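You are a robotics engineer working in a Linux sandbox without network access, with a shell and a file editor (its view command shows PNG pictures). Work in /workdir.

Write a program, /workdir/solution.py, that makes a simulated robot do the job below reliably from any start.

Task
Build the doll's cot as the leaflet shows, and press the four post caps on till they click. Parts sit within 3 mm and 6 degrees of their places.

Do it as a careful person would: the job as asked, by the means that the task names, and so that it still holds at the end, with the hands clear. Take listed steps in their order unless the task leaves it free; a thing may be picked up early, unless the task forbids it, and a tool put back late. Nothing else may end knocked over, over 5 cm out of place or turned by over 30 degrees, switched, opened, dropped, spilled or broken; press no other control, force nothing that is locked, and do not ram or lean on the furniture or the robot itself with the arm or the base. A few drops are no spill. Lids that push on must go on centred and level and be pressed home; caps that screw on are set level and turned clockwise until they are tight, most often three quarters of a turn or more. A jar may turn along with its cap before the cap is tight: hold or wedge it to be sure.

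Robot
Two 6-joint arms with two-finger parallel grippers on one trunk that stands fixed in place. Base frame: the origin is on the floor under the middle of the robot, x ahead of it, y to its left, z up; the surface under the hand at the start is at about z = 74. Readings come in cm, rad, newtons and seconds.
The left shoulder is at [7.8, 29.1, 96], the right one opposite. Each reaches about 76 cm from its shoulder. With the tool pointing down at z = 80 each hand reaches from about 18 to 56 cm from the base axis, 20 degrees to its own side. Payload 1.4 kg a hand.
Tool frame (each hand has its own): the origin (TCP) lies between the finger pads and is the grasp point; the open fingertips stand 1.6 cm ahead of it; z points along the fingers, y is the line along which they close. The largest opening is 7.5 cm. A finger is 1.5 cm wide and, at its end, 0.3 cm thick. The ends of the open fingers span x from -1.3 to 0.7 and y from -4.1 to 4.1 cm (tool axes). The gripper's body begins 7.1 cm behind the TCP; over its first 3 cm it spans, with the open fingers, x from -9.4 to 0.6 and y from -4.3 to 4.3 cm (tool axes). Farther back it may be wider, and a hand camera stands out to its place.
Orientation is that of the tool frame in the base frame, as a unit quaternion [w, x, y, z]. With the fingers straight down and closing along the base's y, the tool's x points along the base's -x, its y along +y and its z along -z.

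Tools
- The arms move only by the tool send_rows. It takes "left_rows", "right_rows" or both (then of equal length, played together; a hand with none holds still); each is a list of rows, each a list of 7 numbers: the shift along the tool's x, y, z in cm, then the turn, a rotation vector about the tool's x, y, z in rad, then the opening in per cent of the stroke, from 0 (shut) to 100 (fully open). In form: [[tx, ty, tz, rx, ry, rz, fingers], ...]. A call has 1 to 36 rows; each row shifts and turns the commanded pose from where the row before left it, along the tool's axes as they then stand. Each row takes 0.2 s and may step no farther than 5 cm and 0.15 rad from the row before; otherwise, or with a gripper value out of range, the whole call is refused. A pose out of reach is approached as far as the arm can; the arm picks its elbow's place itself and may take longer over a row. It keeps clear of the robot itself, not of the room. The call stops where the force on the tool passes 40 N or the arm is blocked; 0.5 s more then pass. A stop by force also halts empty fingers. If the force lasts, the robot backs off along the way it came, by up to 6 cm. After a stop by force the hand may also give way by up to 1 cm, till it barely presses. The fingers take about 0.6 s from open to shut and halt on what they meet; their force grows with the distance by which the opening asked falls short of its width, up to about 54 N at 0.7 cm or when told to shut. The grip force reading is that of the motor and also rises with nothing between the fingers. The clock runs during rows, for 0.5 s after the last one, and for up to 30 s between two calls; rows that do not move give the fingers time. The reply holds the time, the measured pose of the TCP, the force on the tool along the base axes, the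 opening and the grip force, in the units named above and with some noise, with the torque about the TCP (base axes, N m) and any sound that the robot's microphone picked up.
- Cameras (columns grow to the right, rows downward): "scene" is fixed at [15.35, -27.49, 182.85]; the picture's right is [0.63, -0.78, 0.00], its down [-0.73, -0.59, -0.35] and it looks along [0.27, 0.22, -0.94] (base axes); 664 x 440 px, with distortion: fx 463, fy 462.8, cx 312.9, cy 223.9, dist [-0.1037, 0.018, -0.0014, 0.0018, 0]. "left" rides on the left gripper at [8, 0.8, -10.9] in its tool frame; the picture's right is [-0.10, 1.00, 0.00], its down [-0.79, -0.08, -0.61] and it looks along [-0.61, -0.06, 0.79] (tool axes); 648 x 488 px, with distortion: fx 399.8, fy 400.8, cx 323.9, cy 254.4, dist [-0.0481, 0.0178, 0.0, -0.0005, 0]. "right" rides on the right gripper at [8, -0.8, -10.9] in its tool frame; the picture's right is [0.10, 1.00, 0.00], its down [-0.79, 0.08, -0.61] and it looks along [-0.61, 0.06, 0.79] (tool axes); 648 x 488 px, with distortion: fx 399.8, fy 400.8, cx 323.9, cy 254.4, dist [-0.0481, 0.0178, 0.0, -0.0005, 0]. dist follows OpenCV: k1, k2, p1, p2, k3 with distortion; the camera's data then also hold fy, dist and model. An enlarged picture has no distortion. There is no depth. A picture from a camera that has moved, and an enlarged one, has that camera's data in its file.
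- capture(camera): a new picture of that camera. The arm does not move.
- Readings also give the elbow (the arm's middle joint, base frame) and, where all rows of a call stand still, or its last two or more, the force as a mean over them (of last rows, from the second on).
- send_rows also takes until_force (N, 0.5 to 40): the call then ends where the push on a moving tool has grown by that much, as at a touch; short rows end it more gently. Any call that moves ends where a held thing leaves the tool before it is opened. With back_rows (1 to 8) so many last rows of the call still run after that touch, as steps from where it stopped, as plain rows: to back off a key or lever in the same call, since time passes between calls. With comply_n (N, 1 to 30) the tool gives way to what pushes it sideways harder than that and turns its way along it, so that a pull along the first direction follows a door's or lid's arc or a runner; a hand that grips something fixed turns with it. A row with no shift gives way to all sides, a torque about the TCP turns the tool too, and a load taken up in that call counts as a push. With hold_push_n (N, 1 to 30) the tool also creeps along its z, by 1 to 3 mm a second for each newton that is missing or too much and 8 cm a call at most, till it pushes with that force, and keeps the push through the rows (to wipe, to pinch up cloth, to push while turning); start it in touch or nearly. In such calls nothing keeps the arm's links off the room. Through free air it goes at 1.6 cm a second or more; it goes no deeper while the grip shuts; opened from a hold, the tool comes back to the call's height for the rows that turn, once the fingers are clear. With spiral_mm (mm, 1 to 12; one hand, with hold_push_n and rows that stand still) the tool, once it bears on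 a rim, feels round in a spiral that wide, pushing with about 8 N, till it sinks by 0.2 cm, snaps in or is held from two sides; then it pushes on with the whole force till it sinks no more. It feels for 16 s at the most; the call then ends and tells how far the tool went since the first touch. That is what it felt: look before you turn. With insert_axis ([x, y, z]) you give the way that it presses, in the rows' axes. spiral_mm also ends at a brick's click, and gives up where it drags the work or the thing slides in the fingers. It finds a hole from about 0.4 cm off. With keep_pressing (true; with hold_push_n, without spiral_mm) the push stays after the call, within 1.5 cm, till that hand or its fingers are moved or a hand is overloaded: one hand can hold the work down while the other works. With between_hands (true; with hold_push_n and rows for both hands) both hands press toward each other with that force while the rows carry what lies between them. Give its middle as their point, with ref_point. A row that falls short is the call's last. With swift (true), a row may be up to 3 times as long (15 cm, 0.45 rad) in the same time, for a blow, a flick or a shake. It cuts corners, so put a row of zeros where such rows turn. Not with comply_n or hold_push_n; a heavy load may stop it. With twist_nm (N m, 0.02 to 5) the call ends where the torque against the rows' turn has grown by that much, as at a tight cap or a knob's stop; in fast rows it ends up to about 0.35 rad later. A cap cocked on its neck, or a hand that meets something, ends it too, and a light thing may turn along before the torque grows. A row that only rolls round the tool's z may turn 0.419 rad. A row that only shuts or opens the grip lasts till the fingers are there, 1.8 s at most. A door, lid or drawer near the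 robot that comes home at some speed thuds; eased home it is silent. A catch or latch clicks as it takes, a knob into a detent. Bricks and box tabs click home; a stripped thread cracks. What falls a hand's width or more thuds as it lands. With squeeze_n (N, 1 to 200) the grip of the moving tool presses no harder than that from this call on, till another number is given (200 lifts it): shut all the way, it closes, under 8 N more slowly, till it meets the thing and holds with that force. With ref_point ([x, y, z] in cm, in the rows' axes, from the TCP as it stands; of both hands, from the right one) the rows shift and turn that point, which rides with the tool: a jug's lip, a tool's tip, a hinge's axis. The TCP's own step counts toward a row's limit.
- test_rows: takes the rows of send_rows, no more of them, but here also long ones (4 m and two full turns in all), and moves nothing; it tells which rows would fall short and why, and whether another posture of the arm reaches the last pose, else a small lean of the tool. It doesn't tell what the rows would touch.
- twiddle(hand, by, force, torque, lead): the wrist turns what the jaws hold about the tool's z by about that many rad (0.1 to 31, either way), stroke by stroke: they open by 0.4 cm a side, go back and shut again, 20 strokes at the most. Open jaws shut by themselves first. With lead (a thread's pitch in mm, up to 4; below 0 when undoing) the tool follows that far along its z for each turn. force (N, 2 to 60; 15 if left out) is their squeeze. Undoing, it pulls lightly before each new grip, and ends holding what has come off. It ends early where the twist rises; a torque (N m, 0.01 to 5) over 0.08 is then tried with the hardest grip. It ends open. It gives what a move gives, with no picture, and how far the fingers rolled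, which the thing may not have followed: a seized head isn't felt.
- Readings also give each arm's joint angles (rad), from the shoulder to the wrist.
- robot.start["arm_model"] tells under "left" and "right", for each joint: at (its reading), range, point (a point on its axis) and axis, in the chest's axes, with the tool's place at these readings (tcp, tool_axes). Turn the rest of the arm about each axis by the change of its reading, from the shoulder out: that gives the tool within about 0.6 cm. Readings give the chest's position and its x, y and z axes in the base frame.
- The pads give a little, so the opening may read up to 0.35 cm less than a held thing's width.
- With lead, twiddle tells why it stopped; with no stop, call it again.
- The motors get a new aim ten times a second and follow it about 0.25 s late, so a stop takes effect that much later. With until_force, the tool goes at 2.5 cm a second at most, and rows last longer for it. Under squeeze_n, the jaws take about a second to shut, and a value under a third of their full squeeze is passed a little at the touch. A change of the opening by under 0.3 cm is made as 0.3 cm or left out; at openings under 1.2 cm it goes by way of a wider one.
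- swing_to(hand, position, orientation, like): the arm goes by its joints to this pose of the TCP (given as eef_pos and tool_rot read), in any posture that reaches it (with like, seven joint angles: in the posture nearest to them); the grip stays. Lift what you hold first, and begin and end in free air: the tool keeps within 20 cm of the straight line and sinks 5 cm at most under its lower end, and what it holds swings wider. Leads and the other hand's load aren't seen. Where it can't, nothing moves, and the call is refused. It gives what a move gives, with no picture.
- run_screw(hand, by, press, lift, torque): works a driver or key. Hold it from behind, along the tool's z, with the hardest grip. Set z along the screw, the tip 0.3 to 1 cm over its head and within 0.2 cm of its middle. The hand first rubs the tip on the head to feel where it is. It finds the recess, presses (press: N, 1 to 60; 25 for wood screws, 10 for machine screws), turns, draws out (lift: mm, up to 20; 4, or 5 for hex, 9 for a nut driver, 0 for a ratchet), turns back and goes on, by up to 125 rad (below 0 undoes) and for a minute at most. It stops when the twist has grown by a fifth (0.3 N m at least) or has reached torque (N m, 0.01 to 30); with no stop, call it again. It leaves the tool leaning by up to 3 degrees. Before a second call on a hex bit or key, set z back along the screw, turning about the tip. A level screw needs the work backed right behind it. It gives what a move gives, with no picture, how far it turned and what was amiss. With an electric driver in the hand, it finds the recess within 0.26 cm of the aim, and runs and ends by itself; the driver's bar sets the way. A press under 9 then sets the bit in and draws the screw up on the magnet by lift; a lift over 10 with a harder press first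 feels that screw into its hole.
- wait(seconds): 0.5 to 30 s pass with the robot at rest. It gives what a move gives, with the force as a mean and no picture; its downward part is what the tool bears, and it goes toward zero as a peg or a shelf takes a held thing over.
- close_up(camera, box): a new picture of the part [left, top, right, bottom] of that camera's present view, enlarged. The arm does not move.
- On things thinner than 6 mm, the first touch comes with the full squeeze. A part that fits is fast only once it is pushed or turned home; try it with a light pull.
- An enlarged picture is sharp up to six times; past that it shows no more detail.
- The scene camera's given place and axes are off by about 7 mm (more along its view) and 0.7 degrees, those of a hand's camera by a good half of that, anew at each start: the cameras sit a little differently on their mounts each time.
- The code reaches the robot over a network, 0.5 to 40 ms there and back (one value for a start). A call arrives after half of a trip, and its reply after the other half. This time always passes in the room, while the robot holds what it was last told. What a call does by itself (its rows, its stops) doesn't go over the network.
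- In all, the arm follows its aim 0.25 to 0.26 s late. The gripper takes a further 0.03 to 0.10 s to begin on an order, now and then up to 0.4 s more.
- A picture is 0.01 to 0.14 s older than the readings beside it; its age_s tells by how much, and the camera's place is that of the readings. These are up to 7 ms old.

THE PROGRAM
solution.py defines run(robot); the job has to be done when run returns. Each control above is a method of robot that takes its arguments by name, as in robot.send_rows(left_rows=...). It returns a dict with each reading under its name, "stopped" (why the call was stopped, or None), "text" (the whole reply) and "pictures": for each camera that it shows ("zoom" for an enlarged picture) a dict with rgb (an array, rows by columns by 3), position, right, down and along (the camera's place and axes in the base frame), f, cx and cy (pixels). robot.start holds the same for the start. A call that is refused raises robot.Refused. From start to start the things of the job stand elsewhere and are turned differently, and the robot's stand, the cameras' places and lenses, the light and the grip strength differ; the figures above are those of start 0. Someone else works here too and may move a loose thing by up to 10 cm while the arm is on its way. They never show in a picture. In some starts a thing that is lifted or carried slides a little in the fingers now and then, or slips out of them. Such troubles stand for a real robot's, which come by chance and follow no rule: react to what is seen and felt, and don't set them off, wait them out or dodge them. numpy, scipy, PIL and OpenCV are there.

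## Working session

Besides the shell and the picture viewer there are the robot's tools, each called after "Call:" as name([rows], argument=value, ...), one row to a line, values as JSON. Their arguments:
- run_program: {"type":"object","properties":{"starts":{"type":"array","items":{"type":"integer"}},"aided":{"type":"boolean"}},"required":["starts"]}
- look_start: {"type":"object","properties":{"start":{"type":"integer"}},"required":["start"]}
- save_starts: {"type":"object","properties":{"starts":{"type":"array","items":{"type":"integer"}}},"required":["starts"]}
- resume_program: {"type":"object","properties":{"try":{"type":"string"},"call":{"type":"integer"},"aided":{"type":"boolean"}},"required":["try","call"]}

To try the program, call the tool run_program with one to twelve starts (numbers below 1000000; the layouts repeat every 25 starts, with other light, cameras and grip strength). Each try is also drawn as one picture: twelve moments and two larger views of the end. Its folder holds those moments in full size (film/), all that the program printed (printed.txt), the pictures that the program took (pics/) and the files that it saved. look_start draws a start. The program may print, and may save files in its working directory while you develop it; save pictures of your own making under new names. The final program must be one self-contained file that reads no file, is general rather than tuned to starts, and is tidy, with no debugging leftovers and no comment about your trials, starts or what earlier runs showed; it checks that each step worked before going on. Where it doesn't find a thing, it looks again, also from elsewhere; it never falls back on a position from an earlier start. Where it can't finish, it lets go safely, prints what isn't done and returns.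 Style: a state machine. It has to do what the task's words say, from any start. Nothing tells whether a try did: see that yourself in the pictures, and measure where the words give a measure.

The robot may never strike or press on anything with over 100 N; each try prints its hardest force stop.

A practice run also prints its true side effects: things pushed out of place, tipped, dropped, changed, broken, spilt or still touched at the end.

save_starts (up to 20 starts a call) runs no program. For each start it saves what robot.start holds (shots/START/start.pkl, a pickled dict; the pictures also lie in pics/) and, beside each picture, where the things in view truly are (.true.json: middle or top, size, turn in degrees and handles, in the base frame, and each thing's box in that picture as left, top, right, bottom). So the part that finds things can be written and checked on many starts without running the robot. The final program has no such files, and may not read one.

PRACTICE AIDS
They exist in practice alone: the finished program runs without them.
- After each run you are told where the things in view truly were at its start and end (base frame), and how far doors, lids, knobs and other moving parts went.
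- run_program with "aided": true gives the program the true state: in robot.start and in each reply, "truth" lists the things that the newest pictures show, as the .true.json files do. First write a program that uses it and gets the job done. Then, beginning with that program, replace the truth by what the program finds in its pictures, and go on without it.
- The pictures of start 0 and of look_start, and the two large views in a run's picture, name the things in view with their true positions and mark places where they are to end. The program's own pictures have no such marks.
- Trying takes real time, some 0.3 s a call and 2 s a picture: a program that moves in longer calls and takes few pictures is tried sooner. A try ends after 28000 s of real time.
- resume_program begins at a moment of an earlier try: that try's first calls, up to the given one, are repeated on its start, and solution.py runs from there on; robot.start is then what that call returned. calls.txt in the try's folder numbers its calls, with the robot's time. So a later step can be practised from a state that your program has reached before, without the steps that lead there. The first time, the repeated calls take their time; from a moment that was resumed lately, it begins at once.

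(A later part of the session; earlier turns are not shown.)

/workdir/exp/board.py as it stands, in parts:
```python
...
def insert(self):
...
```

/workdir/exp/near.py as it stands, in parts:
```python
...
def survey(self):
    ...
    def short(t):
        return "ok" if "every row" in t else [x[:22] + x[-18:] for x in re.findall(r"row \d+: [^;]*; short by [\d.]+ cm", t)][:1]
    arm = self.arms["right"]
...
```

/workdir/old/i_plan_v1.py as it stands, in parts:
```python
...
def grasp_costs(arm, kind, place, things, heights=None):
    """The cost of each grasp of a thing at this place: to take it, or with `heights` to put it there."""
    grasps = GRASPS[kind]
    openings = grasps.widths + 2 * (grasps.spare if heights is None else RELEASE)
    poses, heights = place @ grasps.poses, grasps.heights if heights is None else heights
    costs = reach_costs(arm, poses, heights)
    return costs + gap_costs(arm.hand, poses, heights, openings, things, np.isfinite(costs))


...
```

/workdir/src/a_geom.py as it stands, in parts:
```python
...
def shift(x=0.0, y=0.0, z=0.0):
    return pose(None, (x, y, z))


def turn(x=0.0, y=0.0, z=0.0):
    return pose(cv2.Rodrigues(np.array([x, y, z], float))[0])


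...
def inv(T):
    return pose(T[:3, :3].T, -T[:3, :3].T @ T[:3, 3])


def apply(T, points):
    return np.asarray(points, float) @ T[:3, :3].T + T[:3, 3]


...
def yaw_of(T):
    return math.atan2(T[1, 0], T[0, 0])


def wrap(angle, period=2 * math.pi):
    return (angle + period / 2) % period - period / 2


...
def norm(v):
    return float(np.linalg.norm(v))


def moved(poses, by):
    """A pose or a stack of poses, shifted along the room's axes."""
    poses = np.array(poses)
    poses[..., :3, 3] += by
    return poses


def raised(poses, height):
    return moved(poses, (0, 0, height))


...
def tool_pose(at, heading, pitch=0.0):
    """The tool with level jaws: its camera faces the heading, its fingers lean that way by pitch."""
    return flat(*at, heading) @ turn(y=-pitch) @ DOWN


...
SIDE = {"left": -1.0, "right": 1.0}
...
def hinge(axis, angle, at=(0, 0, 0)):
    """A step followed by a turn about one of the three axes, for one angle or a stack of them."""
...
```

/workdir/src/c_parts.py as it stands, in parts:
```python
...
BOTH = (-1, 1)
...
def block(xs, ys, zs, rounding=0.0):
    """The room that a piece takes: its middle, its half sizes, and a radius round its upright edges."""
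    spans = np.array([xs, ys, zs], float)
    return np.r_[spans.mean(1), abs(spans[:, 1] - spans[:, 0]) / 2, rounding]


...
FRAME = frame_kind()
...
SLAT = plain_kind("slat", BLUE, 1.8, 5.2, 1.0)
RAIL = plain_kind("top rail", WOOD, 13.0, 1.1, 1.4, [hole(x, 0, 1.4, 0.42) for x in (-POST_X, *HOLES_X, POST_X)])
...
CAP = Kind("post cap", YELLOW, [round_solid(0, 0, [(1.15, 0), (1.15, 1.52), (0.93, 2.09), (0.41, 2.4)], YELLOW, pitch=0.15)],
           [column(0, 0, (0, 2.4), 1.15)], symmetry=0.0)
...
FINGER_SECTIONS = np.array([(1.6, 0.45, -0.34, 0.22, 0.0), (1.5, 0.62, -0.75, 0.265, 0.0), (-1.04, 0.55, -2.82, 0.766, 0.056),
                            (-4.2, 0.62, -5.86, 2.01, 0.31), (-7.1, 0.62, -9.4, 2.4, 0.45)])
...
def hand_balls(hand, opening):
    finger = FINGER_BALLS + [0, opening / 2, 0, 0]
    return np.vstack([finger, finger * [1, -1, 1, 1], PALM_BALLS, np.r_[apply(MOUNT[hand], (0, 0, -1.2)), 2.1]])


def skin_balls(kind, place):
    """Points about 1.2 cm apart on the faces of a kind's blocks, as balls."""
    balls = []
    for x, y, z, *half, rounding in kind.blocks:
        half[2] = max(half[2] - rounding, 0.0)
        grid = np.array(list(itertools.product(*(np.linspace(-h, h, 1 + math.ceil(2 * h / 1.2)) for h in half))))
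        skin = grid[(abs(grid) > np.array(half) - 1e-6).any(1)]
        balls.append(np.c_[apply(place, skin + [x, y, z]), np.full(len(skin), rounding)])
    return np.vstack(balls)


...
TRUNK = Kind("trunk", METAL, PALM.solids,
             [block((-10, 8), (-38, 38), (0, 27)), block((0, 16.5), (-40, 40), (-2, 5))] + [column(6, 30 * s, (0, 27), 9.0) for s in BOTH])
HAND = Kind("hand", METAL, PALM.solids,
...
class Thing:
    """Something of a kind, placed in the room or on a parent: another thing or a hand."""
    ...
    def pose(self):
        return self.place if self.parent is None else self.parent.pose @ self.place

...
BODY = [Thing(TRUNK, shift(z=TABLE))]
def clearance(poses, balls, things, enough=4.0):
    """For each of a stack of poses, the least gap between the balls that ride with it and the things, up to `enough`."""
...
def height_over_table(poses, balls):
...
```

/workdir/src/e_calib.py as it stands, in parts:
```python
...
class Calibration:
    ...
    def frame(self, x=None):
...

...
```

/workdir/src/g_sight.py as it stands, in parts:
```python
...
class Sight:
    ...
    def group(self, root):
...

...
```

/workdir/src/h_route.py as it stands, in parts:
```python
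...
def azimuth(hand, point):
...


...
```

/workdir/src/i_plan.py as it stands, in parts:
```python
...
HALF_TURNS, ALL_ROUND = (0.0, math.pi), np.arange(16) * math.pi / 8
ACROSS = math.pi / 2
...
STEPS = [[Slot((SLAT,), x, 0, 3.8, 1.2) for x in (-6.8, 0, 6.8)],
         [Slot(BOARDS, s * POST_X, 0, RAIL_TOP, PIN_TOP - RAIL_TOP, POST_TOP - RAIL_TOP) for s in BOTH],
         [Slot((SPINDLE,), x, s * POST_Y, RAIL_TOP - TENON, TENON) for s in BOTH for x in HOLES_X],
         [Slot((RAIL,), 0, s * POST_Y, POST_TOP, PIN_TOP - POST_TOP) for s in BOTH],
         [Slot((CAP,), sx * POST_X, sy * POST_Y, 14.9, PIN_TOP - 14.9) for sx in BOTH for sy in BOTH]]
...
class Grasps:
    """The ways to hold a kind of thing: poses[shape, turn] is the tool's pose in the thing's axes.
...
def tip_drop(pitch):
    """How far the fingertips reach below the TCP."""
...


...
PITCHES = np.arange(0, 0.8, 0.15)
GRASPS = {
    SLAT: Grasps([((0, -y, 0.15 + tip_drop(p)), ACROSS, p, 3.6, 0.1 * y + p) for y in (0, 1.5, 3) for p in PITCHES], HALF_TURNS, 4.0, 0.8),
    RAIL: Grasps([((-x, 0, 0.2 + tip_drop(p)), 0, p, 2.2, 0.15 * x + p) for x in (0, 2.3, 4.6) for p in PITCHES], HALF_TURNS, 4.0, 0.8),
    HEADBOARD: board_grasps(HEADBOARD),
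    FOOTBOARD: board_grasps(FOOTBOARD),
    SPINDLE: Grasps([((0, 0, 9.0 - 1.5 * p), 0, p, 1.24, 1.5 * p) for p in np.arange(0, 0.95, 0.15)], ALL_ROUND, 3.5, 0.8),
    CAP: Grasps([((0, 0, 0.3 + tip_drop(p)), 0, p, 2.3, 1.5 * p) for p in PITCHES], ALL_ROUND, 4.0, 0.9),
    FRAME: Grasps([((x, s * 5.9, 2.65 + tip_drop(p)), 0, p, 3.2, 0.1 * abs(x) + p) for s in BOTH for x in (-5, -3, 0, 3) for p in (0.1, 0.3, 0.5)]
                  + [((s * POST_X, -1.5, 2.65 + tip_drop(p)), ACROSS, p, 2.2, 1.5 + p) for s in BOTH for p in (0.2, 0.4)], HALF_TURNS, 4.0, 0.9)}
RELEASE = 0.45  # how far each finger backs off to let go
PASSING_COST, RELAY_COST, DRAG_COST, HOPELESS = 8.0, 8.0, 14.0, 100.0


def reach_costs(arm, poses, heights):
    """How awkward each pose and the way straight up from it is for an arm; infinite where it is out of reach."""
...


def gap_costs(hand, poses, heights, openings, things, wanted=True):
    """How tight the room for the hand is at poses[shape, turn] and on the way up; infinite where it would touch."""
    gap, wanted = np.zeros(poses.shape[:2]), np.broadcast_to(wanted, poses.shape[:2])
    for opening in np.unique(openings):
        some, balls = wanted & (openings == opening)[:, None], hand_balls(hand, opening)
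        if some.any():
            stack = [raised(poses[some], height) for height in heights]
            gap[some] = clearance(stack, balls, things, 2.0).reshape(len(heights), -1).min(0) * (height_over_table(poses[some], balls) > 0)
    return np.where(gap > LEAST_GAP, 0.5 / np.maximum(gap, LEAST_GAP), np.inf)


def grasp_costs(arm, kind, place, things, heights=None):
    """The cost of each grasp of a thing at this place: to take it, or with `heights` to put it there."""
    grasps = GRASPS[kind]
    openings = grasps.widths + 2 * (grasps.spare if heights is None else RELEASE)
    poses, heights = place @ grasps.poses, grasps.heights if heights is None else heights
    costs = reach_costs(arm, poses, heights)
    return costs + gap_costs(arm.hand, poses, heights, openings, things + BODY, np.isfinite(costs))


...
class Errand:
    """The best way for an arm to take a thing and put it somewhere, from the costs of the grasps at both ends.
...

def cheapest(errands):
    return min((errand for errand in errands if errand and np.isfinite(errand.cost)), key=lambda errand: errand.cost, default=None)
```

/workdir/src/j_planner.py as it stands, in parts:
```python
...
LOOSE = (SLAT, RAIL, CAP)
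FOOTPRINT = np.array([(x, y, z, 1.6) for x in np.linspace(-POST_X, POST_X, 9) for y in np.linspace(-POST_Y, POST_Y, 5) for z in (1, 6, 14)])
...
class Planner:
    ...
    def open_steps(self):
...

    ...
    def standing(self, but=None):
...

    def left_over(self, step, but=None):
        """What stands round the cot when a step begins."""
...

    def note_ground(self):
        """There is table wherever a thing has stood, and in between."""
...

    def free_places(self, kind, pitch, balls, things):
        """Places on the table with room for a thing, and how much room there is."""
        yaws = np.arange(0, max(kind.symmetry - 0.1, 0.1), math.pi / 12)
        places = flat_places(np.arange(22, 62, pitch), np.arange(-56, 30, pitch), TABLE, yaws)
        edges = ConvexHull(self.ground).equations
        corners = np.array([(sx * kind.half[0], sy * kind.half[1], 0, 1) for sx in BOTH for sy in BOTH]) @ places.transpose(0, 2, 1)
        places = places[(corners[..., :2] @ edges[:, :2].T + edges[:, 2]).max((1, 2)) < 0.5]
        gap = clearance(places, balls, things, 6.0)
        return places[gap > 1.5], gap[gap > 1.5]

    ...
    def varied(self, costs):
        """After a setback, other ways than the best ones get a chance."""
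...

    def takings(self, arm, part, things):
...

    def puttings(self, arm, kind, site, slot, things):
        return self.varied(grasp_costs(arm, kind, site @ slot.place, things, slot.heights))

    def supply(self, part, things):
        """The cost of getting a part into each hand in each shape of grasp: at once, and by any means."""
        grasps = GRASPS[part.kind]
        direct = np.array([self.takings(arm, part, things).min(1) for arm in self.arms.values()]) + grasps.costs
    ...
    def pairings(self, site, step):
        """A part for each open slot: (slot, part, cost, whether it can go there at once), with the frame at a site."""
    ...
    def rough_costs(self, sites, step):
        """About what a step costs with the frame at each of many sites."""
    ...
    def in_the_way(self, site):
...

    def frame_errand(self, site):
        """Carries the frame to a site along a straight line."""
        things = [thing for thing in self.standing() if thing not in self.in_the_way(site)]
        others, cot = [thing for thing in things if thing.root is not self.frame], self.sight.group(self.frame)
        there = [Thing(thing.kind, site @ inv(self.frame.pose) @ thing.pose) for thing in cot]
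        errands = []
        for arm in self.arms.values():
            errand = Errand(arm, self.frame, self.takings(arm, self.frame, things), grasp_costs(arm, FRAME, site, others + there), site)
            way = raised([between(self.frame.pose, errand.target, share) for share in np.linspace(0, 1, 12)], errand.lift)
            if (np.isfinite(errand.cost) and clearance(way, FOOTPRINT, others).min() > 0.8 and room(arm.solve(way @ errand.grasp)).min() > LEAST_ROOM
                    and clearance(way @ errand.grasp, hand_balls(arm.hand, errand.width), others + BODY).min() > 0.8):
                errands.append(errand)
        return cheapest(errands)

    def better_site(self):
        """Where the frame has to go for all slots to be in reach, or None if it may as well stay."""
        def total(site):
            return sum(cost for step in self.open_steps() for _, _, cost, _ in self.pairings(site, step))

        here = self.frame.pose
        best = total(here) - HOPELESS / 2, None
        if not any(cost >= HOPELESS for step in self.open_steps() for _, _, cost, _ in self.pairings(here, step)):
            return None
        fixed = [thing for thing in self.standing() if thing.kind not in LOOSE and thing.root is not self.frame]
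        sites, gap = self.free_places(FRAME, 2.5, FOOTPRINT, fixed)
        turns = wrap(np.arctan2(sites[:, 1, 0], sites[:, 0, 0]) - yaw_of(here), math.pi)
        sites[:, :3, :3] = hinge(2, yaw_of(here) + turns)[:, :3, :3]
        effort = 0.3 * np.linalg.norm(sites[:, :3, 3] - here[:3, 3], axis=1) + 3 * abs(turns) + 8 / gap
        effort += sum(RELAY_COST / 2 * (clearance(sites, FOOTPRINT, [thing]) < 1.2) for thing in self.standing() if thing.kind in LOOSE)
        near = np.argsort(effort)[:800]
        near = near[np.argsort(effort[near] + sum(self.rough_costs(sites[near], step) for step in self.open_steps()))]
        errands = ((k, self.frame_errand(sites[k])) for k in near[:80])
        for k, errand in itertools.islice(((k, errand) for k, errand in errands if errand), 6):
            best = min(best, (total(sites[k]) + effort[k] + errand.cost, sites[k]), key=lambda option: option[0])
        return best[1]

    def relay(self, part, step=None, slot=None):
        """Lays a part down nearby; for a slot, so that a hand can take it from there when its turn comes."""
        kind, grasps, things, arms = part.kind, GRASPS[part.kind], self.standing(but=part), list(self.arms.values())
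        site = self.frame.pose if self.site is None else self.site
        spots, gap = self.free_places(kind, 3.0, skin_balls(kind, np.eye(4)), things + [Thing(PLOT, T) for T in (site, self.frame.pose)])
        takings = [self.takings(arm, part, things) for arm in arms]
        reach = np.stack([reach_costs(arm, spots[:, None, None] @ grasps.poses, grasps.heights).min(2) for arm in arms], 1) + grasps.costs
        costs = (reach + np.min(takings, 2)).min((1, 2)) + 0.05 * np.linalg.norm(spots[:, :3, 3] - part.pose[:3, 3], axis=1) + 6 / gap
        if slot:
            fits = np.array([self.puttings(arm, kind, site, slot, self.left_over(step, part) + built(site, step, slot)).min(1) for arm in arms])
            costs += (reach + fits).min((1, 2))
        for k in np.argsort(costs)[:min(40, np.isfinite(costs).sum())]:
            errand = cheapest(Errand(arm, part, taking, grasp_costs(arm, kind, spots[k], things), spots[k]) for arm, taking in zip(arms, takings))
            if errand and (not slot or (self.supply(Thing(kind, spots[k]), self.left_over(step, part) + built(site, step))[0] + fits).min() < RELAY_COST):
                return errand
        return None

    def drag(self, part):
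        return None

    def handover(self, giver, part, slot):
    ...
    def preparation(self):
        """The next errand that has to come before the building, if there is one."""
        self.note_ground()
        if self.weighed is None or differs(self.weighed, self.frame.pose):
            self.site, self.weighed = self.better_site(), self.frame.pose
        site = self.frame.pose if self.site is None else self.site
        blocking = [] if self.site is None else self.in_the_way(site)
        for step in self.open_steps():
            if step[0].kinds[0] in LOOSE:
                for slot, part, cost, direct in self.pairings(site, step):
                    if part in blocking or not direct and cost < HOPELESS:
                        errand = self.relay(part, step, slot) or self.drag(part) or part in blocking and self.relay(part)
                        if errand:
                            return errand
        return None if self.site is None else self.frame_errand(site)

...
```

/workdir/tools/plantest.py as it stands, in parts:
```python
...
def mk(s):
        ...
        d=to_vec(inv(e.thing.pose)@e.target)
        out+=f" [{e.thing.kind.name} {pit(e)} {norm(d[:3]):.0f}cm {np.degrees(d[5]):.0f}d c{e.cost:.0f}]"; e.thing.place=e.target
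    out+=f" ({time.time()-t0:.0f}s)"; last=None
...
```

Call:
run_program(starts=[6,18], aided=true)

```text
start 6: the program ran to its end; ended at 14 s after 150 calls; force stops 0; side effects: none; picture: runs/024_start6/film.png
truly, at the start (base frame, cm): cot frame middle [42.1, -14.1, 82.0], turned 91.0 degrees; bed slat middle [44.9, -39.0, 74.5], turned -160.0 degrees; bed slat middle [59.3, -48.8, 74.5], turned -53.0 degrees; bed slat middle [43.6, -59.9, 74.5], turned -106.0 degrees; headboard middle [44.0, 11.2, 80.2], turned -102.0 degrees; footboard middle [42.4, 3.7, 78.7], turned -102.0 degrees; cot spindle middle [26.0, 20.0, 80.6], turned 174.0 degrees; cot spindle middle [25.5, 15.5, 80.6], turned 174.0 degrees; cot spindle middle [25.1, 11.1, 80.6], turned 174.0 degrees; cot spindle middle [24.6, 6.6, 80.6], turned 174.0 degrees; cot spindle middle [30.9, 19.5, 80.6], turned 174.0 degrees; cot spindle middle [30.5, 15.0, 80.6], turned 174.0 degrees; cot spindle middle [30.0, 10.6, 80.6], turned 174.0 degrees; cot spindle middle [29.6, 6.1, 80.6], turned 174.0 degrees; top rail middle [27.3, -42.2, 74.7], turned -95.0 degrees; top rail middle [32.2, -49.4, 74.7], turned -90.0 degrees
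truly, at the end (base frame, cm): cot frame middle [42.1, -14.1, 82.0], turned 91.0 degrees; bed slat middle [44.9, -39.0, 74.5], turned -160.0 degrees; bed slat middle [59.3, -48.8, 74.5], turned -53.0 degrees; bed slat middle [43.6, -59.9, 74.5], turned -106.0 degrees; headboard middle [44.0, 11.2, 80.2], turned -102.0 degrees; footboard middle [42.4, 3.7, 78.7], turned -102.0 degrees; cot spindle middle [26.0, 20.0, 80.6], turned 174.0 degrees; cot spindle middle [25.5, 15.5, 80.6], turned 174.0 degrees; cot spindle middle [25.1, 11.1, 80.6], turned 174.0 degrees; cot spindle middle [24.6, 6.6, 80.6], turned 174.0 degrees; cot spindle middle [30.9, 19.5, 80.6], turned 174.0 degrees; cot spindle middle [30.5, 15.0, 80.6], turned 174.0 degrees; cot spindle middle [30.0, 10.6, 80.6], turned 174.0 degrees; cot spindle middle [29.6, 6.1, 80.6], turned 174.0 degrees; top rail middle [27.3, -42.2, 74.7], turned -95.0 degrees; top rail middle [32.2, -49.4, 74.7], turned -90.0 degrees

start 18: the program ran to its end; ended at 7 s after 149 calls; force stops 0; side effects: none; picture: runs/024_start18/film.png
truly, at the start (base frame, cm): cot frame middle [59.3, -16.0, 82.0], turned 8.0 degrees; bed slat middle [62.9, -39.0, 74.5], turned -83.0 degrees; bed slat middle [75.4, -48.3, 74.5], turned 120.0 degrees; bed slat middle [64.7, -62.7, 74.5], turned 54.0 degrees; headboard middle [63.2, 12.8, 80.2], turned -58.0 degrees; footboard middle [67.3, 6.4, 78.7], turned -58.0 degrees; cot spindle middle [47.1, 18.0, 80.6], turned 166.0 degrees; cot spindle middle [46.0, 13.7, 80.6], turned 166.0 degrees; cot spindle middle [45.0, 9.3, 80.6], turned 166.0 degrees; cot spindle middle [43.9, 4.9, 80.6], turned 166.0 degrees; cot spindle middle [51.9, 16.9, 80.6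], turned 166.0 degrees; cot spindle middle [50.9, 12.5, 80.6], turned 166.0 degrees; cot spindle middle [49.8, 8.1, 80.6], turned 166.0 degrees; cot spindle middle [48.8, 3.7, 80.6], turned 166.0 degrees; top rail middle [42.8, -61.5, 74.7], turned 97.0 degrees; top rail middle [50.6, -40.6, 74.7], turned -84.0 degrees
truly, at the end (base frame, cm): cot frame middle [59.3, -16.0, 82.0], turned 8.0 degrees; bed slat middle [62.9, -39.0, 74.5], turned -83.0 degrees; bed slat middle [75.4, -48.3, 74.5], turned 120.0 degrees; bed slat middle [64.7, -62.7, 74.5], turned 54.0 degrees; headboard middle [63.2, 12.8, 80.2], turned -58.0 degrees; footboard middle [67.3, 6.4, 78.7], turned -58.0 degrees; cot spindle middle [47.1, 18.0, 80.6], turned 166.0 degrees; cot spindle middle [46.0, 13.7, 80.6], turned 166.0 degrees; cot spindle middle [45.0, 9.3, 80.6], turned 166.0 degrees; cot spindle middle [43.9, 4.9, 80.6], turned 166.0 degrees; cot spindle middle [51.9, 16.9, 80.6], turned 166.0 degrees; cot spindle middle [50.9, 12.5, 80.6], turned 166.0 degrees; cot spindle middle [49.8, 8.1, 80.6], turned 166.0 degrees; cot spindle middle [48.8, 3.7, 80.6], turned 166.0 degrees; top rail middle [42.8, -61.5, 74.7], turned 97.0 degrees; top rail middle [50.6, -40.6, 74.7], turned -84.0 degrees
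```

```bash
cd /workdir && for s in 6 18; do echo $s; grep NEAR runs/024_start$s/log.txt | sed "s/.*NEAR//; s/row 2: the arm would m/B/g; s/row 1: the arm would m/B1/g; s/short by//g; s/ cm//g; s/[]'\"[]//g; s/row .: joint/J/g; s/at its//g" | cut -c1-110 | head -$([ $s = 6 ] && echo 36 || echo 6); done
```

```text
6
 -8 76 0 B;  13.6, B;  10.6, By;  9.8, J 4  );  1.4
 -8 76 -1.2 B;  19.6, By;  7.9, By;  6.7, By;  5.7
 -8 76 1.2 B;  14.4, B;  15.6, B;  16.5, B;  16.5
 -8 79 0 B;  11.5, B;  10.6, By;  9.8, J 4  );  2.9
 -8 79 -1.2 By;  9.9, By;  8.0, By;  7.5, By;  7.4
 -8 79 1.2 B;  13.3, B;  15.6, B;  16.5, B;  16.8
 -8 82 0 B;  10.8, B;  10.1, By;  9.5, J 4  );  4.7
 -8 82 -1.2 By;  9.0, By;  7.8, By;  8.0, By;  8.3
 -8 82 1.2 B;  11.1, B;  12.9, B;  16.5, B;  16.8
 -8 85 0 By;  9.2, By;  9.1, By;  9.1, J 4  );  7.1
 -8 85 -1.2 By;  7.8, By;  7.7, By;  8.0, By;  8.3
 -8 85 1.2 By;  9.6, B;  10.1, B;  11.4, B;  16.8
 -30 76 0 B;  19.8, B;  10.7, By;  6.1, By;  4.9
 -30 76 -1.2 B;  13.2, B;  11.0, B;  10.4, By;  9.7
 -30 76 1.2 B;  11.7, B;  11.0, B;  10.5, By;  9.9
 -30 79 0 B;  13.7, B;  10.5, By;  8.4, By;  7.0
 -30 79 -1.2 B;  11.7, B;  11.0, B;  10.4, By;  9.7
 -30 79 1.2 B;  11.7, B;  11.0, B;  10.5, By;  9.9
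 -30 82 0 B;  14.0, B;  12.8, By;  9.2, By;  7.9
 -30 82 -1.2 B;  11.0, B;  10.4, By;  9.9, By;  9.6
 -30 82 1.2 B;  11.0, B;  10.4, By;  9.9, By;  9.6
 -30 85 0 B;  15.8, B;  12.8, By;  9.2, By;  7.9
 -30 85 -1.2 By;  9.4, By;  9.2, By;  9.1, By;  9.1
 -30 85 1.2 By;  9.4, By;  9.3, By;  9.1, By;  9.3
 -50 76 0 B;  15.8, ok, ok, ok
 -50 76 -1.2 By;  2.3, ok, ok, ok
 -50 76 1.2 ok, ok, ok, ok
 -50 79 0 By;  6.6, ok, ok, J 4  );  1.0
 -50 79 -1.2 ok, ok, ok, ok
 -50 79 1.2 ok, ok, ok, ok
 -50 82 0 ok, ok, ok, J 4  );  2.9
 -50 82 -1.2 ok, ok, ok, ok
 -50 82 1.2 ok, ok, ok, ok
 -50 85 0 ok, ok, ok, J 4  );  4.8
 -50 85 -1.2 ok, ok, ok, ok
 -50 85 1.2 ok, ok, ok, ok
18
 -8 76 0 B;  13.4, B;  10.5, By;  9.8, J 4  );  1.4
 -8 76 -1.2 B;  19.6, By;  7.8, By;  6.7, By;  5.5
 -8 76 1.2 B;  14.2, B;  15.6, B;  16.6, B;  16.6
 -8 79 0 B;  11.5, B;  10.5, By;  9.8, J 4  );  2.9
 -8 79 -1.2 By;  9.9, By;  7.9, By;  7.4, By;  7.4
 -8 79 1.2 B;  13.2, B;  15.5, B;  16.6, B;  16.9
```

```bash
cd /workdir
cat > /tmp/u2.py <<'EOF'
import sys; sys.path.insert(0,'/workdir/tools')
from plantest import *
for s in (2,11,14,16,18,19):
    P=mk(s); P.note_ground(); here=P.frame.pose
    print(s,[np.isfinite(P.takings(a,P.frame,P.standing())).sum() for a in P.arms.values()],[np.isfinite(reach_costs(a,here@GRASPS[FRAME].poses,(0,4))).sum() for a in P.arms.values()], [np.isfinite(P.takings(a,P.frame,[P.frame])).sum() for a in P.arms.values()])
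print(gap_costs('right',shift(z=74)@GRASPS[FRAME].poses,(0,2,4),GRASPS[FRAME].widths+1.8,[Thing(FRAME,shift(z=74))])[:,0].round(1))
EOF
python3 /tmp/u2.py
```

```text
2 [np.int64(0), np.int64(0)] [np.int64(5), np.int64(13)] [np.int64(0), np.int64(0)]
11 [np.int64(0), np.int64(0)] [np.int64(7), np.int64(28)] [np.int64(0), np.int64(0)]
14 [np.int64(0), np.int64(0)] [np.int64(7), np.int64(18)] [np.int64(0), np.int64(0)]
16 [np.int64(0), np.int64(0)] [np.int64(8), np.int64(25)] [np.int64(0), np.int64(0)]
18 [np.int64(0), np.int64(0)] [np.int64(0), np.int64(18)] [np.int64(0), np.int64(0)]
19 [np.int64(0), np.int64(0)] [np.int64(6), np.int64(30)] [np.int64(0), np.int64(0)]
[inf inf inf inf inf inf inf inf inf inf inf inf inf inf inf inf inf inf inf inf inf inf inf inf inf inf inf inf]
```

```bash
cd /workdir && cat > /tmp/u2.py <<'EOF'
import sys; sys.path.insert(0,'/workdir/tools')
from plantest import *
F=[Thing(FRAME,shift(z=74))]
print(GRASPS[FRAME].widths[:3])
for p in (0,0.1,0.2,0.3,0.5,0.7):
  print(p,[round(min(clearance(shift(z=74+h)@tool_pose((x,5.9,2.65+tip_drop(p)),0,p),hand_balls('right',5.0),F)[0] for h in (0,2,4)),1) for x in (-3,-1,0,1,2,3,4,5,6,7,8)])
for p in (0,0.1,0.2,0.3,0.5,0.7):
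  print('end',p,[round(min(clearance(shift(z=74+h)@tool_pose((11.9,y,2.65+tip_drop(p)),ACROSS,p),hand_balls('right',4.0),F)[0] for h in (0,2,4)),1) for y in (-3,-1,0,1,2,3,4)])
EOF
python3 /tmp/u2.py; grep -n "grip near side\|tool_pose" exp/*.py | head
```

```text
[3.2 3.2 3.2]
0 [np.float64(-1.1), np.float64(0.1), np.float64(0.9), np.float64(0.3), np.float64(-0.7), np.float64(-1.7), np.float64(-1.8), np.float64(-1.9), np.float64(-2.2), np.float64(-3.0), np.float64(-3.0)]
0.1 [np.float64(-0.8), np.float64(-0.8), np.float64(-0.1), np.float64(0.5), np.float64(0.1), np.float64(-0.9), np.float64(-1.8), np.float64(-1.7), np.float64(-1.9), np.float64(-1.9), np.float64(-2.6)]
0.2 [np.float64(-1.2), np.float64(-1.4), np.float64(-1.4), np.float64(-0.9), np.float64(-0.1), np.float64(0.0), np.float64(-1.0), np.float64(-1.1), np.float64(-1.6), np.float64(-1.9), np.float64(-1.5)]
0.3 [np.float64(-0.9), np.float64(-1.8), np.float64(-1.8), np.float64(-1.8), np.float64(-1.1), np.float64(-0.1), np.float64(0.2), np.float64(-0.5), np.float64(-1.0), np.float64(-1.5), np.float64(-2.0)]
0.5 [np.float64(-1.6), np.float64(-1.8), np.float64(-1.9), np.float64(-1.8), np.float64(-1.8), np.float64(-1.6), np.float64(-0.6), np.float64(0.4), np.float64(0.8), np.float64(-0.2), np.float64(-1.0)]
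0.7 [np.float64(-1.7), np.float64(-1.9), np.float64(-1.7), np.float64(-1.9), np.float64(-1.8), np.float64(-1.8), np.float64(-1.5), np.float64(-0.6), np.float64(0.4), np.float64(0.5), np.float64(0.5)]
end 0 [np.float64(-1.2), np.float64(-2.4), np.float64(-2.2), np.float64(-2.8), np.float64(-3.2), np.float64(-2.8), np.float64(-2.2)]
end 0.1 [np.float64(-1.3), np.float64(-1.8), np.float64(-2.4), np.float64(-2.0), np.float64(-2.3), np.float64(-2.7), np.float64(-2.6)]
end 0.2 [np.float64(-1.2), np.float64(-1.1), np.float64(-1.4), np.float64(-2.3), np.float64(-1.7), np.float64(-2.0), np.float64(-2.5)]
end 0.3 [np.float64(-1.1), np.float64(-1.2), np.float64(-1.2), np.float64(-1.4), np.float64(-2.1), np.float64(-1.9), np.float64(-1.8)]
end 0.5 [np.float64(-2.4), np.float64(-1.2), np.float64(-1.5), np.float64(-1.2), np.float64(-1.2), np.float64(-2.1), np.float64(-1.7)]
end 0.7 [np.float64(-2.8), np.float64(-2.8), np.float64(-2.1), np.float64(-1.7), np.float64(-1.7), np.float64(-2.2), np.float64(-1.6)]
exp/near.py:20:                    ps = [tool_pose((x, y, z), azimuth("right", (20, y)) + off, pitch) for x in (34, 10)]
exp/selfmap.py:16:        l = [tool_pose((x, d, 96), -math.pi / 2, p1) for d in (16, 4, 4)]
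exp/selfmap.py:17:        r = [tool_pose((x, -d, 96), math.pi / 2, p2) for d in (16, 16, -4)]
exp/selfmap.py:32:                    ps = [tool_pose((x, y1, z), azimuth(hand, (22, y1)), pitch) for x in (34, 10)]
```

```bash
cd /workdir && cat > /tmp/u2.py <<'EOF'
import sys; sys.path.insert(0,'/workdir/tools')
from plantest import *
F=[Thing(FRAME,shift(z=74))]
xs=np.arange(-2,8,.2)
for p in (-0.1,0,0.1,0.2,0.3,0.4,0.45,0.5,0.55,0.6,0.65,0.7):
  g=[min(clearance(shift(z=74+h)@tool_pose((x,5.9,2.65+tip_drop(p)),0,p),hand_balls(hd,6.0),F)[0] for h in (0,2,4,6) for hd in SIDE) for x in xs]
  print(p,round(xs[np.argmax(g)],1),round(max(g),2))
EOF
python3 /tmp/u2.py
```

```text
-0.1 -0.8 1.24
0 0.4 0.9
0.1 1.4 0.72
0.2 2.6 0.42
0.3 3.6 0.46
0.4 4.8 0.65
0.45 5.2 0.88
0.5 5.8 0.96
0.55 6.2 1.15
0.6 6.6 1.3
0.65 6.8 1.27
0.7 6.2 0.53
```

```bash
cd /workdir && python3 - <<'EOF'
s=open('src/i_plan.py').read()
a=s.index('    CAP: Grasps('); b=s.index('RELEASE =')
s=s[:a]+'''    CAP: Grasps([((0, 0, 0.3 + tip_drop(p)), 0, p, 2.3, 1.5 * abs(p) + (p < 0)) for p in (-0.6, -0.3, *PITCHES, 0.68)],
                np.arange(24) * math.pi / 12, 4.0, 0.9),
    FRAME: Grasps([((x, s * 5.9, 2.65 + tip_drop(p)), 0, p, 3.2, 0.3 * x) for s in BOTH
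                   for x, p in ((0.4, 0.0), (1.4, 0.1), (3.6, 0.3), (5.2, 0.45), (6.2, 0.55), (6.8, 0.65))], HALF_TURNS, 6.0, 0.9)}
'''+s[b:]
s=s.replace('''PASSING_COST, RELAY_COST, DRAG_COST, HOPELESS = 8.0, 8.0, 14.0, 100.0
''','''PASSING_COST, RELAY_COST, HOPELESS = 8.0, 8.0, 100.0
FINGERTIPS = np.array([(x, y, 1.6) for x in FINGER_SECTIONS[0, 1:3] for y in (-0.22, 0.22)])


def touches(kind, spots):
    """Poses of the shut hand with its fingertips on a flat part's top."""
    poses = []
    for heading, lean, roll in itertools.product(np.arange(24) * math.pi / 12, (0.3, 0.55, 0.7, 0.85, 1.0), np.arange(-2, 3) * math.pi / 4):
        T = tool_pose((0, 0, 0), heading, lean) @ turn(z=roll)
        tips = apply(T, FINGERTIPS)
        poses.append([moved(T, np.r_[spot, kind.height] - np.r_[tips.mean(0)[:2], tips[:, 2].min()]) for spot in spots])
    return np.array(poses)


TOUCHES = {SLAT: touches(SLAT, [(0, y) for y in (-3.3, 0, 3.3)]), RAIL: touches(RAIL, [(x, 0) for x in (-9.4, -4.6, 0, 4.6, 9.4)])}
''')
s=s.replace('''            gap[some] = clearance(stack, balls, things, 2.0).reshape(len(heights), -1).min(0) * (height_over_table(poses[some], balls) > 0)
''','''            least = np.minimum(clearance(stack, balls, things, 2.0), clearance(stack, guarded(balls), BODY, 2.0))
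            gap[some] = least.reshape(len(heights), -1).min(0) * (height_over_table(poses[some], balls) > 0)
''')
s=s.replace("openings, things + BODY, np.isfinite(costs))","openings, things, np.isfinite(costs))")
s=s.replace('''def cheapest(''','''class Drag:
    """A plan to draw a flat part along the table to `target` with the fingertips."""

    width, spare, lift, slot, sequel = 0.0, 0.0, 4.0, None, None

    def __init__(self, arm, thing, grasp, target, cost):
        self.arm, self.thing, self.grasp, self.target, self.cost = arm, thing, grasp, target, cost


def cheapest(''')
open('src/i_plan.py','w').write(s)

s=open('src/c_parts.py').read()
s=s.replace("block((0, 16.5), (-40, 40), (-2, 5))]","block((0, 17.0), (-44, 44), (5, 6.5))]")
s=s.replace('''def skin_balls(''','''def guarded(balls):
    """The balls of a hand that the robot keeps clear of its own body: not those of the fingers' backs."""
    return balls[(balls[:, 0] > -0.7) | (balls[:, 2] < -7.1)]


def skin_balls(''')
open('src/c_parts.py','w').write(s)

s=open('src/j_planner.py').read()
s=s.replace('''        return self.varied(grasp_costs(arm, kind, site @ slot.place, things, slot.heights))

    def supply(self, part, things):
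        """The cost of getting a part into each hand in each shape of grasp: at once, and by any means."""
''','''        costs = self.varied(grasp_costs(arm, kind, site @ slot.place, things, slot.heights))
        return np.where(GRASPS[kind].pitches[:, None] < 0, np.inf, costs)

    def cot_at(self, site):
        """The frame and what is in it now, as they would stand at a site."""
        return [Thing(thing.kind, site @ inv(self.frame.pose) @ thing.pose) for thing in self.sight.group(self.frame)]

    def takeable(self, part, things):
        return any(np.isfinite(self.takings(arm, part, things)).any() for arm in self.arms.values())

    def stranded(self):
        return [part for part in self.standing() if part.kind in LOOSE and part.parent is None and not self.takeable(part, self.standing(part))]

    def supply(self, part, things):
        """The cost of getting a part into each hand in each shape of grasp: at once, and by any means."""
''')
a=s.index('    def frame_errand'); b=s.index('        errands = []\n        for arm in self.arms.values():\n            errand = Errand(arm, self.frame')
s=s[:a]+'''    def frame_errand(self, site):
        """Carries the frame to a site along a straight line."""
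        things = [thing for thing in self.standing() if thing not in self.in_the_way(site)]
        others, there = [thing for thing in things if thing.root is not self.frame], self.cot_at(site)
'''+s[b:]
a=s.index('    def better_site'); b=s.index('    def relay')
s=s[:a]+'''    def outlook(self, site, stranded):
        """The costs of the rest of the job with the frame at a site."""
        costs = [cost for step in self.open_steps() for _, _, cost, _ in self.pairings(site, step)]
        for part in stranded:
            things = [thing for thing in self.standing(part) if thing.root is not self.frame] + self.cot_at(site)
            if part in self.in_the_way(site) or not (self.takeable(part, things) or self.drag(part, things)):
                costs.append(HOPELESS)
        return costs

    def better_site(self):
        """Where the frame has to go for all parts and slots to be in reach, or None if it may as well stay."""
        here, stranded = self.frame.pose, self.stranded()
        costs = self.outlook(here, stranded)
        if max(costs) < HOPELESS:
            return None
        fixed = [thing for thing in self.standing() if thing.kind not in LOOSE and thing.root is not self.frame]
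        sites, gap = self.free_places(FRAME, 2.5, FOOTPRINT, fixed)
        turns = wrap(np.arctan2(sites[:, 1, 0], sites[:, 0, 0]) - yaw_of(here), math.pi)
        sites[:, :3, :3] = hinge(2, yaw_of(here) + turns)[:, :3, :3]
        effort = 0.3 * np.linalg.norm(sites[:, :3, 3] - here[:3, 3], axis=1) + 3 * abs(turns) + 8 / gap
        effort += sum(RELAY_COST / 2 * (clearance(sites, FOOTPRINT, [thing]) < 1.2) for thing in self.standing() if thing.kind in LOOSE)
        guess = effort + sum(2 * (12 - clearance(sites, FOOTPRINT, [part], 12)) for part in stranded)
        near = np.argsort(guess)[:900]
        near = near[np.argsort(guess[near] + sum(self.rough_costs(sites[near], step) for step in self.open_steps()))]
        options = [(sum(costs) - HOPELESS / 2, True, None)]
        for k in near[:150]:
            errand = self.frame_errand(sites[k])
            if errand:
                costs = self.outlook(sites[k], stranded)
                options.append((sum(costs) + effort[k] + errand.cost, max(costs) >= HOPELESS, sites[k]))
            if len(options) > 30 or sum(not hopeless for _, hopeless, _ in options) > 5:
                break
        return min(options, key=lambda option: option[0])[2]

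'''+s[b:]
s=s.replace('''    def drag(self, part):
        return None
''','''    def drag(self, part, things):
        """Draws a flat part to where it can be taken."""
        if part.kind not in TOUCHES:
            return None
        poses, skin, drags = part.pose @ TOUCHES[part.kind], skin_balls(part.kind, np.eye(4)), []
        least = min(clearance(part.pose, skin, things)[0] - 0.1, 0.8)

        def touch_costs(arm, by, wanted):
            costs = np.where(np.isfinite(wanted), reach_costs(arm, moved(poses, by), (0, Drag.lift)), np.inf)
            return costs + gap_costs(arm.hand, moved(poses, by), (0, Drag.lift), np.zeros(len(poses)), things, np.isfinite(costs))

        for arm in self.arms.values():
            first = self.varied(touch_costs(arm, (0, 0, 0), 0.0)) + 0.1 * np.linalg.norm(TOUCHES[part.kind][..., :2, 3], axis=-1) - poses[..., 2, 2]
            pulls = []
            for swerve, length in itertools.product(np.linspace(-1.6, 1.6, 9), (4, 7, 10, 14, 19)) if np.isfinite(first).any() else ():
                by = -apply(turn(z=azimuth(arm.hand, part.pose[:3, 3]) + swerve), (length, 0, 0))
                if (clearance([moved(part.pose, share * by) for share in np.linspace(0, 1, length)], skin, things).min() > least
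                        and self.on_table(part.kind, moved(part.pose, by)[None])[0]):
                    taking = min(grasp_costs(other, part.kind, moved(part.pose, by), things).min() for other in self.arms.values())
                    pulls.append((4 * taking + 0.15 * length + 0.5 * abs(swerve), by))
            for cost, by in sorted((pull for pull in pulls if np.isfinite(pull[0])), key=lambda pull: pull[0])[:5]:
                costs = first + 0.2 * touch_costs(arm, by, touch_costs(arm, by / 2, first))
                best = np.unravel_index(costs.argmin(), costs.shape)
                drags.append(Drag(arm, part, TOUCHES[part.kind][best], moved(part.pose, by), cost + costs[best]))
        return cheapest(drags)
''')
s=s.replace('''    def free_places(self''','''    def on_table(self, kind, places):
        edges = ConvexHull(self.ground).equations
        corners = np.array([(sx * kind.half[0], sy * kind.half[1], 0, 1) for sx in BOTH for sy in BOTH]) @ places.transpose(0, 2, 1)
        return (corners[..., :2] @ edges[:, :2].T + edges[:, 2]).max((1, 2)) < 0.5

    def free_places(self''')
a=s.index('        edges = ConvexHull(self.ground).equations\n        corners', s.index('def free_places')); b=s.index('        gap = clearance(places, balls')
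s=s[:a]+'        places = places[self.on_table(kind, places)]\n'+s[b:]
s=s.replace('''        self.note_ground()
        if self.weighed''','''        self.note_ground()
        errand = next(filter(None, (self.drag(part, self.standing(part)) for part in self.stranded())), None)
        if errand:
            return errand
        if self.weighed''')
s=s.replace("errand = self.relay(part, step, slot) or self.drag(part) or part in blocking and self.relay(part)","errand = self.relay(part, step, slot) or part in blocking and self.relay(part)")
open('src/j_planner.py','w').write(s)
s=open('tools/plantest.py').read()
s=s.replace('''out+=f" [{e.thing''','''out+=f" [{'DRAG ' if isinstance(e,Drag) else ''}{e.thing''')
open('tools/plantest.py','w').write(s)
EOF
cat > tools/pt.sh <<'EOF'
cd /workdir
A=($@); [ $# = 0 ] && A=($(seq 0 23))
E=(); O=(); for i in ${!A[@]}; do [ $((i%2)) = 0 ] && E+=(${A[$i]}) || O+=(${A[$i]}); done
(OMP_NUM_THREADS=1 python3 tools/${T:-plantest}.py ${E[@]} > /tmp/pa.txt 2>&1 & OMP_NUM_THREADS=1 python3 tools/${T:-plantest}.py ${O[@]} > /tmp/pb.txt 2>&1; wait); cat /tmp/pa.txt /tmp/pb.txt | sort -s -n
EOF
bash tools/pt.sh | sed -E 's/ [lr][0-9.]+\/[1-4]\b//g'
```

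```text
0: [DRAG slat r1.00 14cm 0d c6] [post cap r.00 9cm 44d c1] [frame r.00 7cm 17d c2] (7s) | | l.90/11>r.60 | | | | (11s)
1: [DRAG slat r.85 10cm 0d c8] [frame r.00 6cm -35d c2] (6s) | | | | | | (9s)
2: [post cap r.00 20cm -139d c1] [post cap l.00 25cm -176d c2] [frame r.45 7cm 7d c4] (11s) | | l.45/11>r1.05 | | | r.75/6 | (14s)
3: [slat r.75 52cm 100d c5] [post cap r.00 5cm -10d c1] [post cap r.00 7cm -7d c1] [post cap r.00 14cm 19d c2] [frame r.00 12cm -28d c3] (7s) | | | l.90/10>r.60 | | r.60/5 | r.68/5 (10s)
4: [DRAG slat r.70 14cm 0d c8] [slat r.60 6cm -9d c2] (2s) | | | l.90/11>r.60 | | | (5s)
5: [DRAG slat r1.00 7cm 0d c5] (1s) | | | | | | (3s)
6: [slat r.75 4cm -22d c2] [post cap l.00 7cm 78d c2] (20s) | | | | | | STUCK post cap 1 (23s)
7: (1s) | | | l.90/11>r.60 | | | (4s)
8: (18s) | | | l.75/11>r.75 | | | STUCK post cap 1 (22s)
9: (1s) | | l.75/10>r.75 | | | | (4s)
10: [DRAG slat r1.00 10cm 0d c6] [post cap r.15 20cm -20d c1] [frame r.00 13cm -2d c3] [DRAG slat r1.00 19cm 0d c8] [slat r.60 3cm -74d c2] (9s) | | | | | | l.75/5 (11s)
11: [frame r.45 1cm 61d c3] (5s) | | l.45/5 | l.60/11>r.90 | | | (8s)
12: [slat r.75 6cm 39d c4] [post cap r.00 13cm -61d c1] [post cap r.75 8cm -59d c3] [frame r.45 8cm -15d c4] [post cap l.68 11cm 5d c7] (17s) | | | | | | r.75/5 (19s)
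13: [DRAG slat r.85 14cm 0d c10] [slat r.00 5cm 93d c1] [frame r.00 4cm -71d c2] (9s) | | l1.05/12>r.45 | | | | r.75/5 (12s)
14: [frame r.65 11cm 86d c4] (4s) | | | | | | (6s)
15: [frame r.65 2cm 52d c4] (5s) | | | | | | (8s)
16: [post cap r.00 8cm 15d c1] [frame r.00 4cm 90d c3] (5s) | | | | | | (6s)
17: [frame r.00 2cm 2d c2] (9s) | | l.90/11>r.60 | | | | (12s)
18: [DRAG slat r1.00 14cm 0d c8] [slat r.75 22cm -40d c4] [top rail r.30 13cm 9d c3] [post cap r.00 8cm 15d c1] [post cap r.00 22cm 167d c1] [post cap r.60 28cm 10d c2] [frame r.65 12cm 66d c5] (16s) | | l.60/15>r.90 | l1.20/13>r.45 | | | (19s)
19: [post cap r.30 9cm -12d c2] [frame r.00 3cm 106d c2] (6s) | | l.60/11>r.90 | | | | (9s)
20: [slat r.75 10cm -9d c3] (15s) | | l.60/11>r.90 STUCK headboard 1 | | | (20s)
21: [frame r.45 3cm 62d c3] (31s) | | STUCK headboard 1 | | STUCK top rail 1 | (35s)
22: (1s) | | | | | | (2s)
23: (13s) | | l.60/11>r.90 STUCK headboard 1 | | | (17s)
```

```bash
cd /workdir && python3 tools/topview.py 20 21 23 17 18 19; cat > /tmp/u3.py <<'EOF'
import sys; sys.path.insert(0,'/workdir/tools')
from plantest import *
for s in (6,8):
    P=mk(s); P.note_ground()
    for part in P.stranded():
        g=GRASPS[CAP]; print(s,part.pose[:3,3])
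        for a in P.arms.values():
            poses=part.pose@g.poses; r=np.isfinite(reach_costs(a,poses,g.heights))
            b=hand_balls(a.hand,4.1)
            gap=np.min([clearance(raised(poses.reshape(-1,4,4),h),guarded(b),BODY) for h in (0,2,4)],0).reshape(r.shape)
            gap0=clearance(poses.reshape(-1,4,4),guarded(b),BODY).reshape(r.shape)
            print(a.hand,np.where(r,gap,-9).max(1).round(1),np.where(r,gap0,-9).max(1).round(1))
for s in (20,21,23):
    P=mk(s); P.note_ground(); print(s)
    for b in P.spare(STEPS[1]):
        for a in P.arms.values():
            t=P.takings(a,b,P.left_over(STEPS[1],b)).min(1); r=reach_costs(a,b.pose@GRASPS[b.kind].poses,(0,4)).min(1)
            f=lambda t:''.join('#' if np.isfinite(c) else '.' for c in t)
            print('  ',b.kind.name,a.hand[0],'reach',f(r),'take',f(t),'put',[f(P.puttings(a,b.kind,P.frame.pose,sl,P.left_over(STEPS[1],b)+[P.frame]).min(1)) for sl in STEPS[1]])
EOF
python3 /tmp/u3.py
```

```text
6 [16.463 -7.636 74.   ]
left [-0.9 -0.8 -1.2 -1.1 -1.  -0.9 -1.  -1.  -1.1] [ 0.5 -0.3 -1.2 -1.1 -0.6 -0.3 -0.1  0.  -0.2]
right [-0.9 -0.8 -1.2 -1.2 -1.  -1.  -1.1 -1.2 -1.2] [ 0.5 -0.3 -1.2 -1.2 -0.9 -0.4 -0.7 -0.2 -0.5]
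8 [ 19.093 -29.614  74.   ]
left [-9.  -9.  -9.  -9.  -9.  -9.  -1.6 -0.8 -0.9] [-9.  -9.  -9.  -9.  -9.  -9.  -1.6 -0.8 -0.9]
right [ 0.5 -0.5 -9.  -9.  -9.  -9.  -9.  -9.  -9. ] [ 1.8 -0.5 -9.  -9.  -9.  -9.  -9.  -9.  -9. ]
20
   headboard l reach ....#####...######...###### take ....#.......####.....##.... put ['...........................', '...........................']
   headboard r reach ..........................# take ........................... put ['.....####.....####....####.', '.########.########.#######.']
   footboard l reach ....#####....#####...###### take ........................... put ['...........................', '...........................']
   footboard r reach ......###......###.....#### take ......##................... put ['.....#.......##............', '.#####...######...###......']
21
   headboard l reach .....####.....####....##### take .....####.....####....##### put ['......###.....####.....###.', '........#........#.......#.']
   headboard r reach ........................... take ........................... put ['..###......#......####.....', '...........................']
   footboard l reach ......###.....####.....#### take ......##................... put ['.....#........#............', '...........................']
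   footboard r reach .................#........# take ........................... put ['######...######...###......', '...........................']
23
   headboard l reach ....#####....#####...###### take ....##.......#.......##.... put ['...........................', '......###......###.....###.']
   headboard r reach ........................... take ........................... put ['..#######.#######..#######.', '...######..#######..######.']
   footboard l reach ....#####....#####...###### take ........................... put ['...........................', '...........................']
   footboard r reach .......##......###......### take ........................... put ['.#####....#####...###......', '..####.....####....##......']
```

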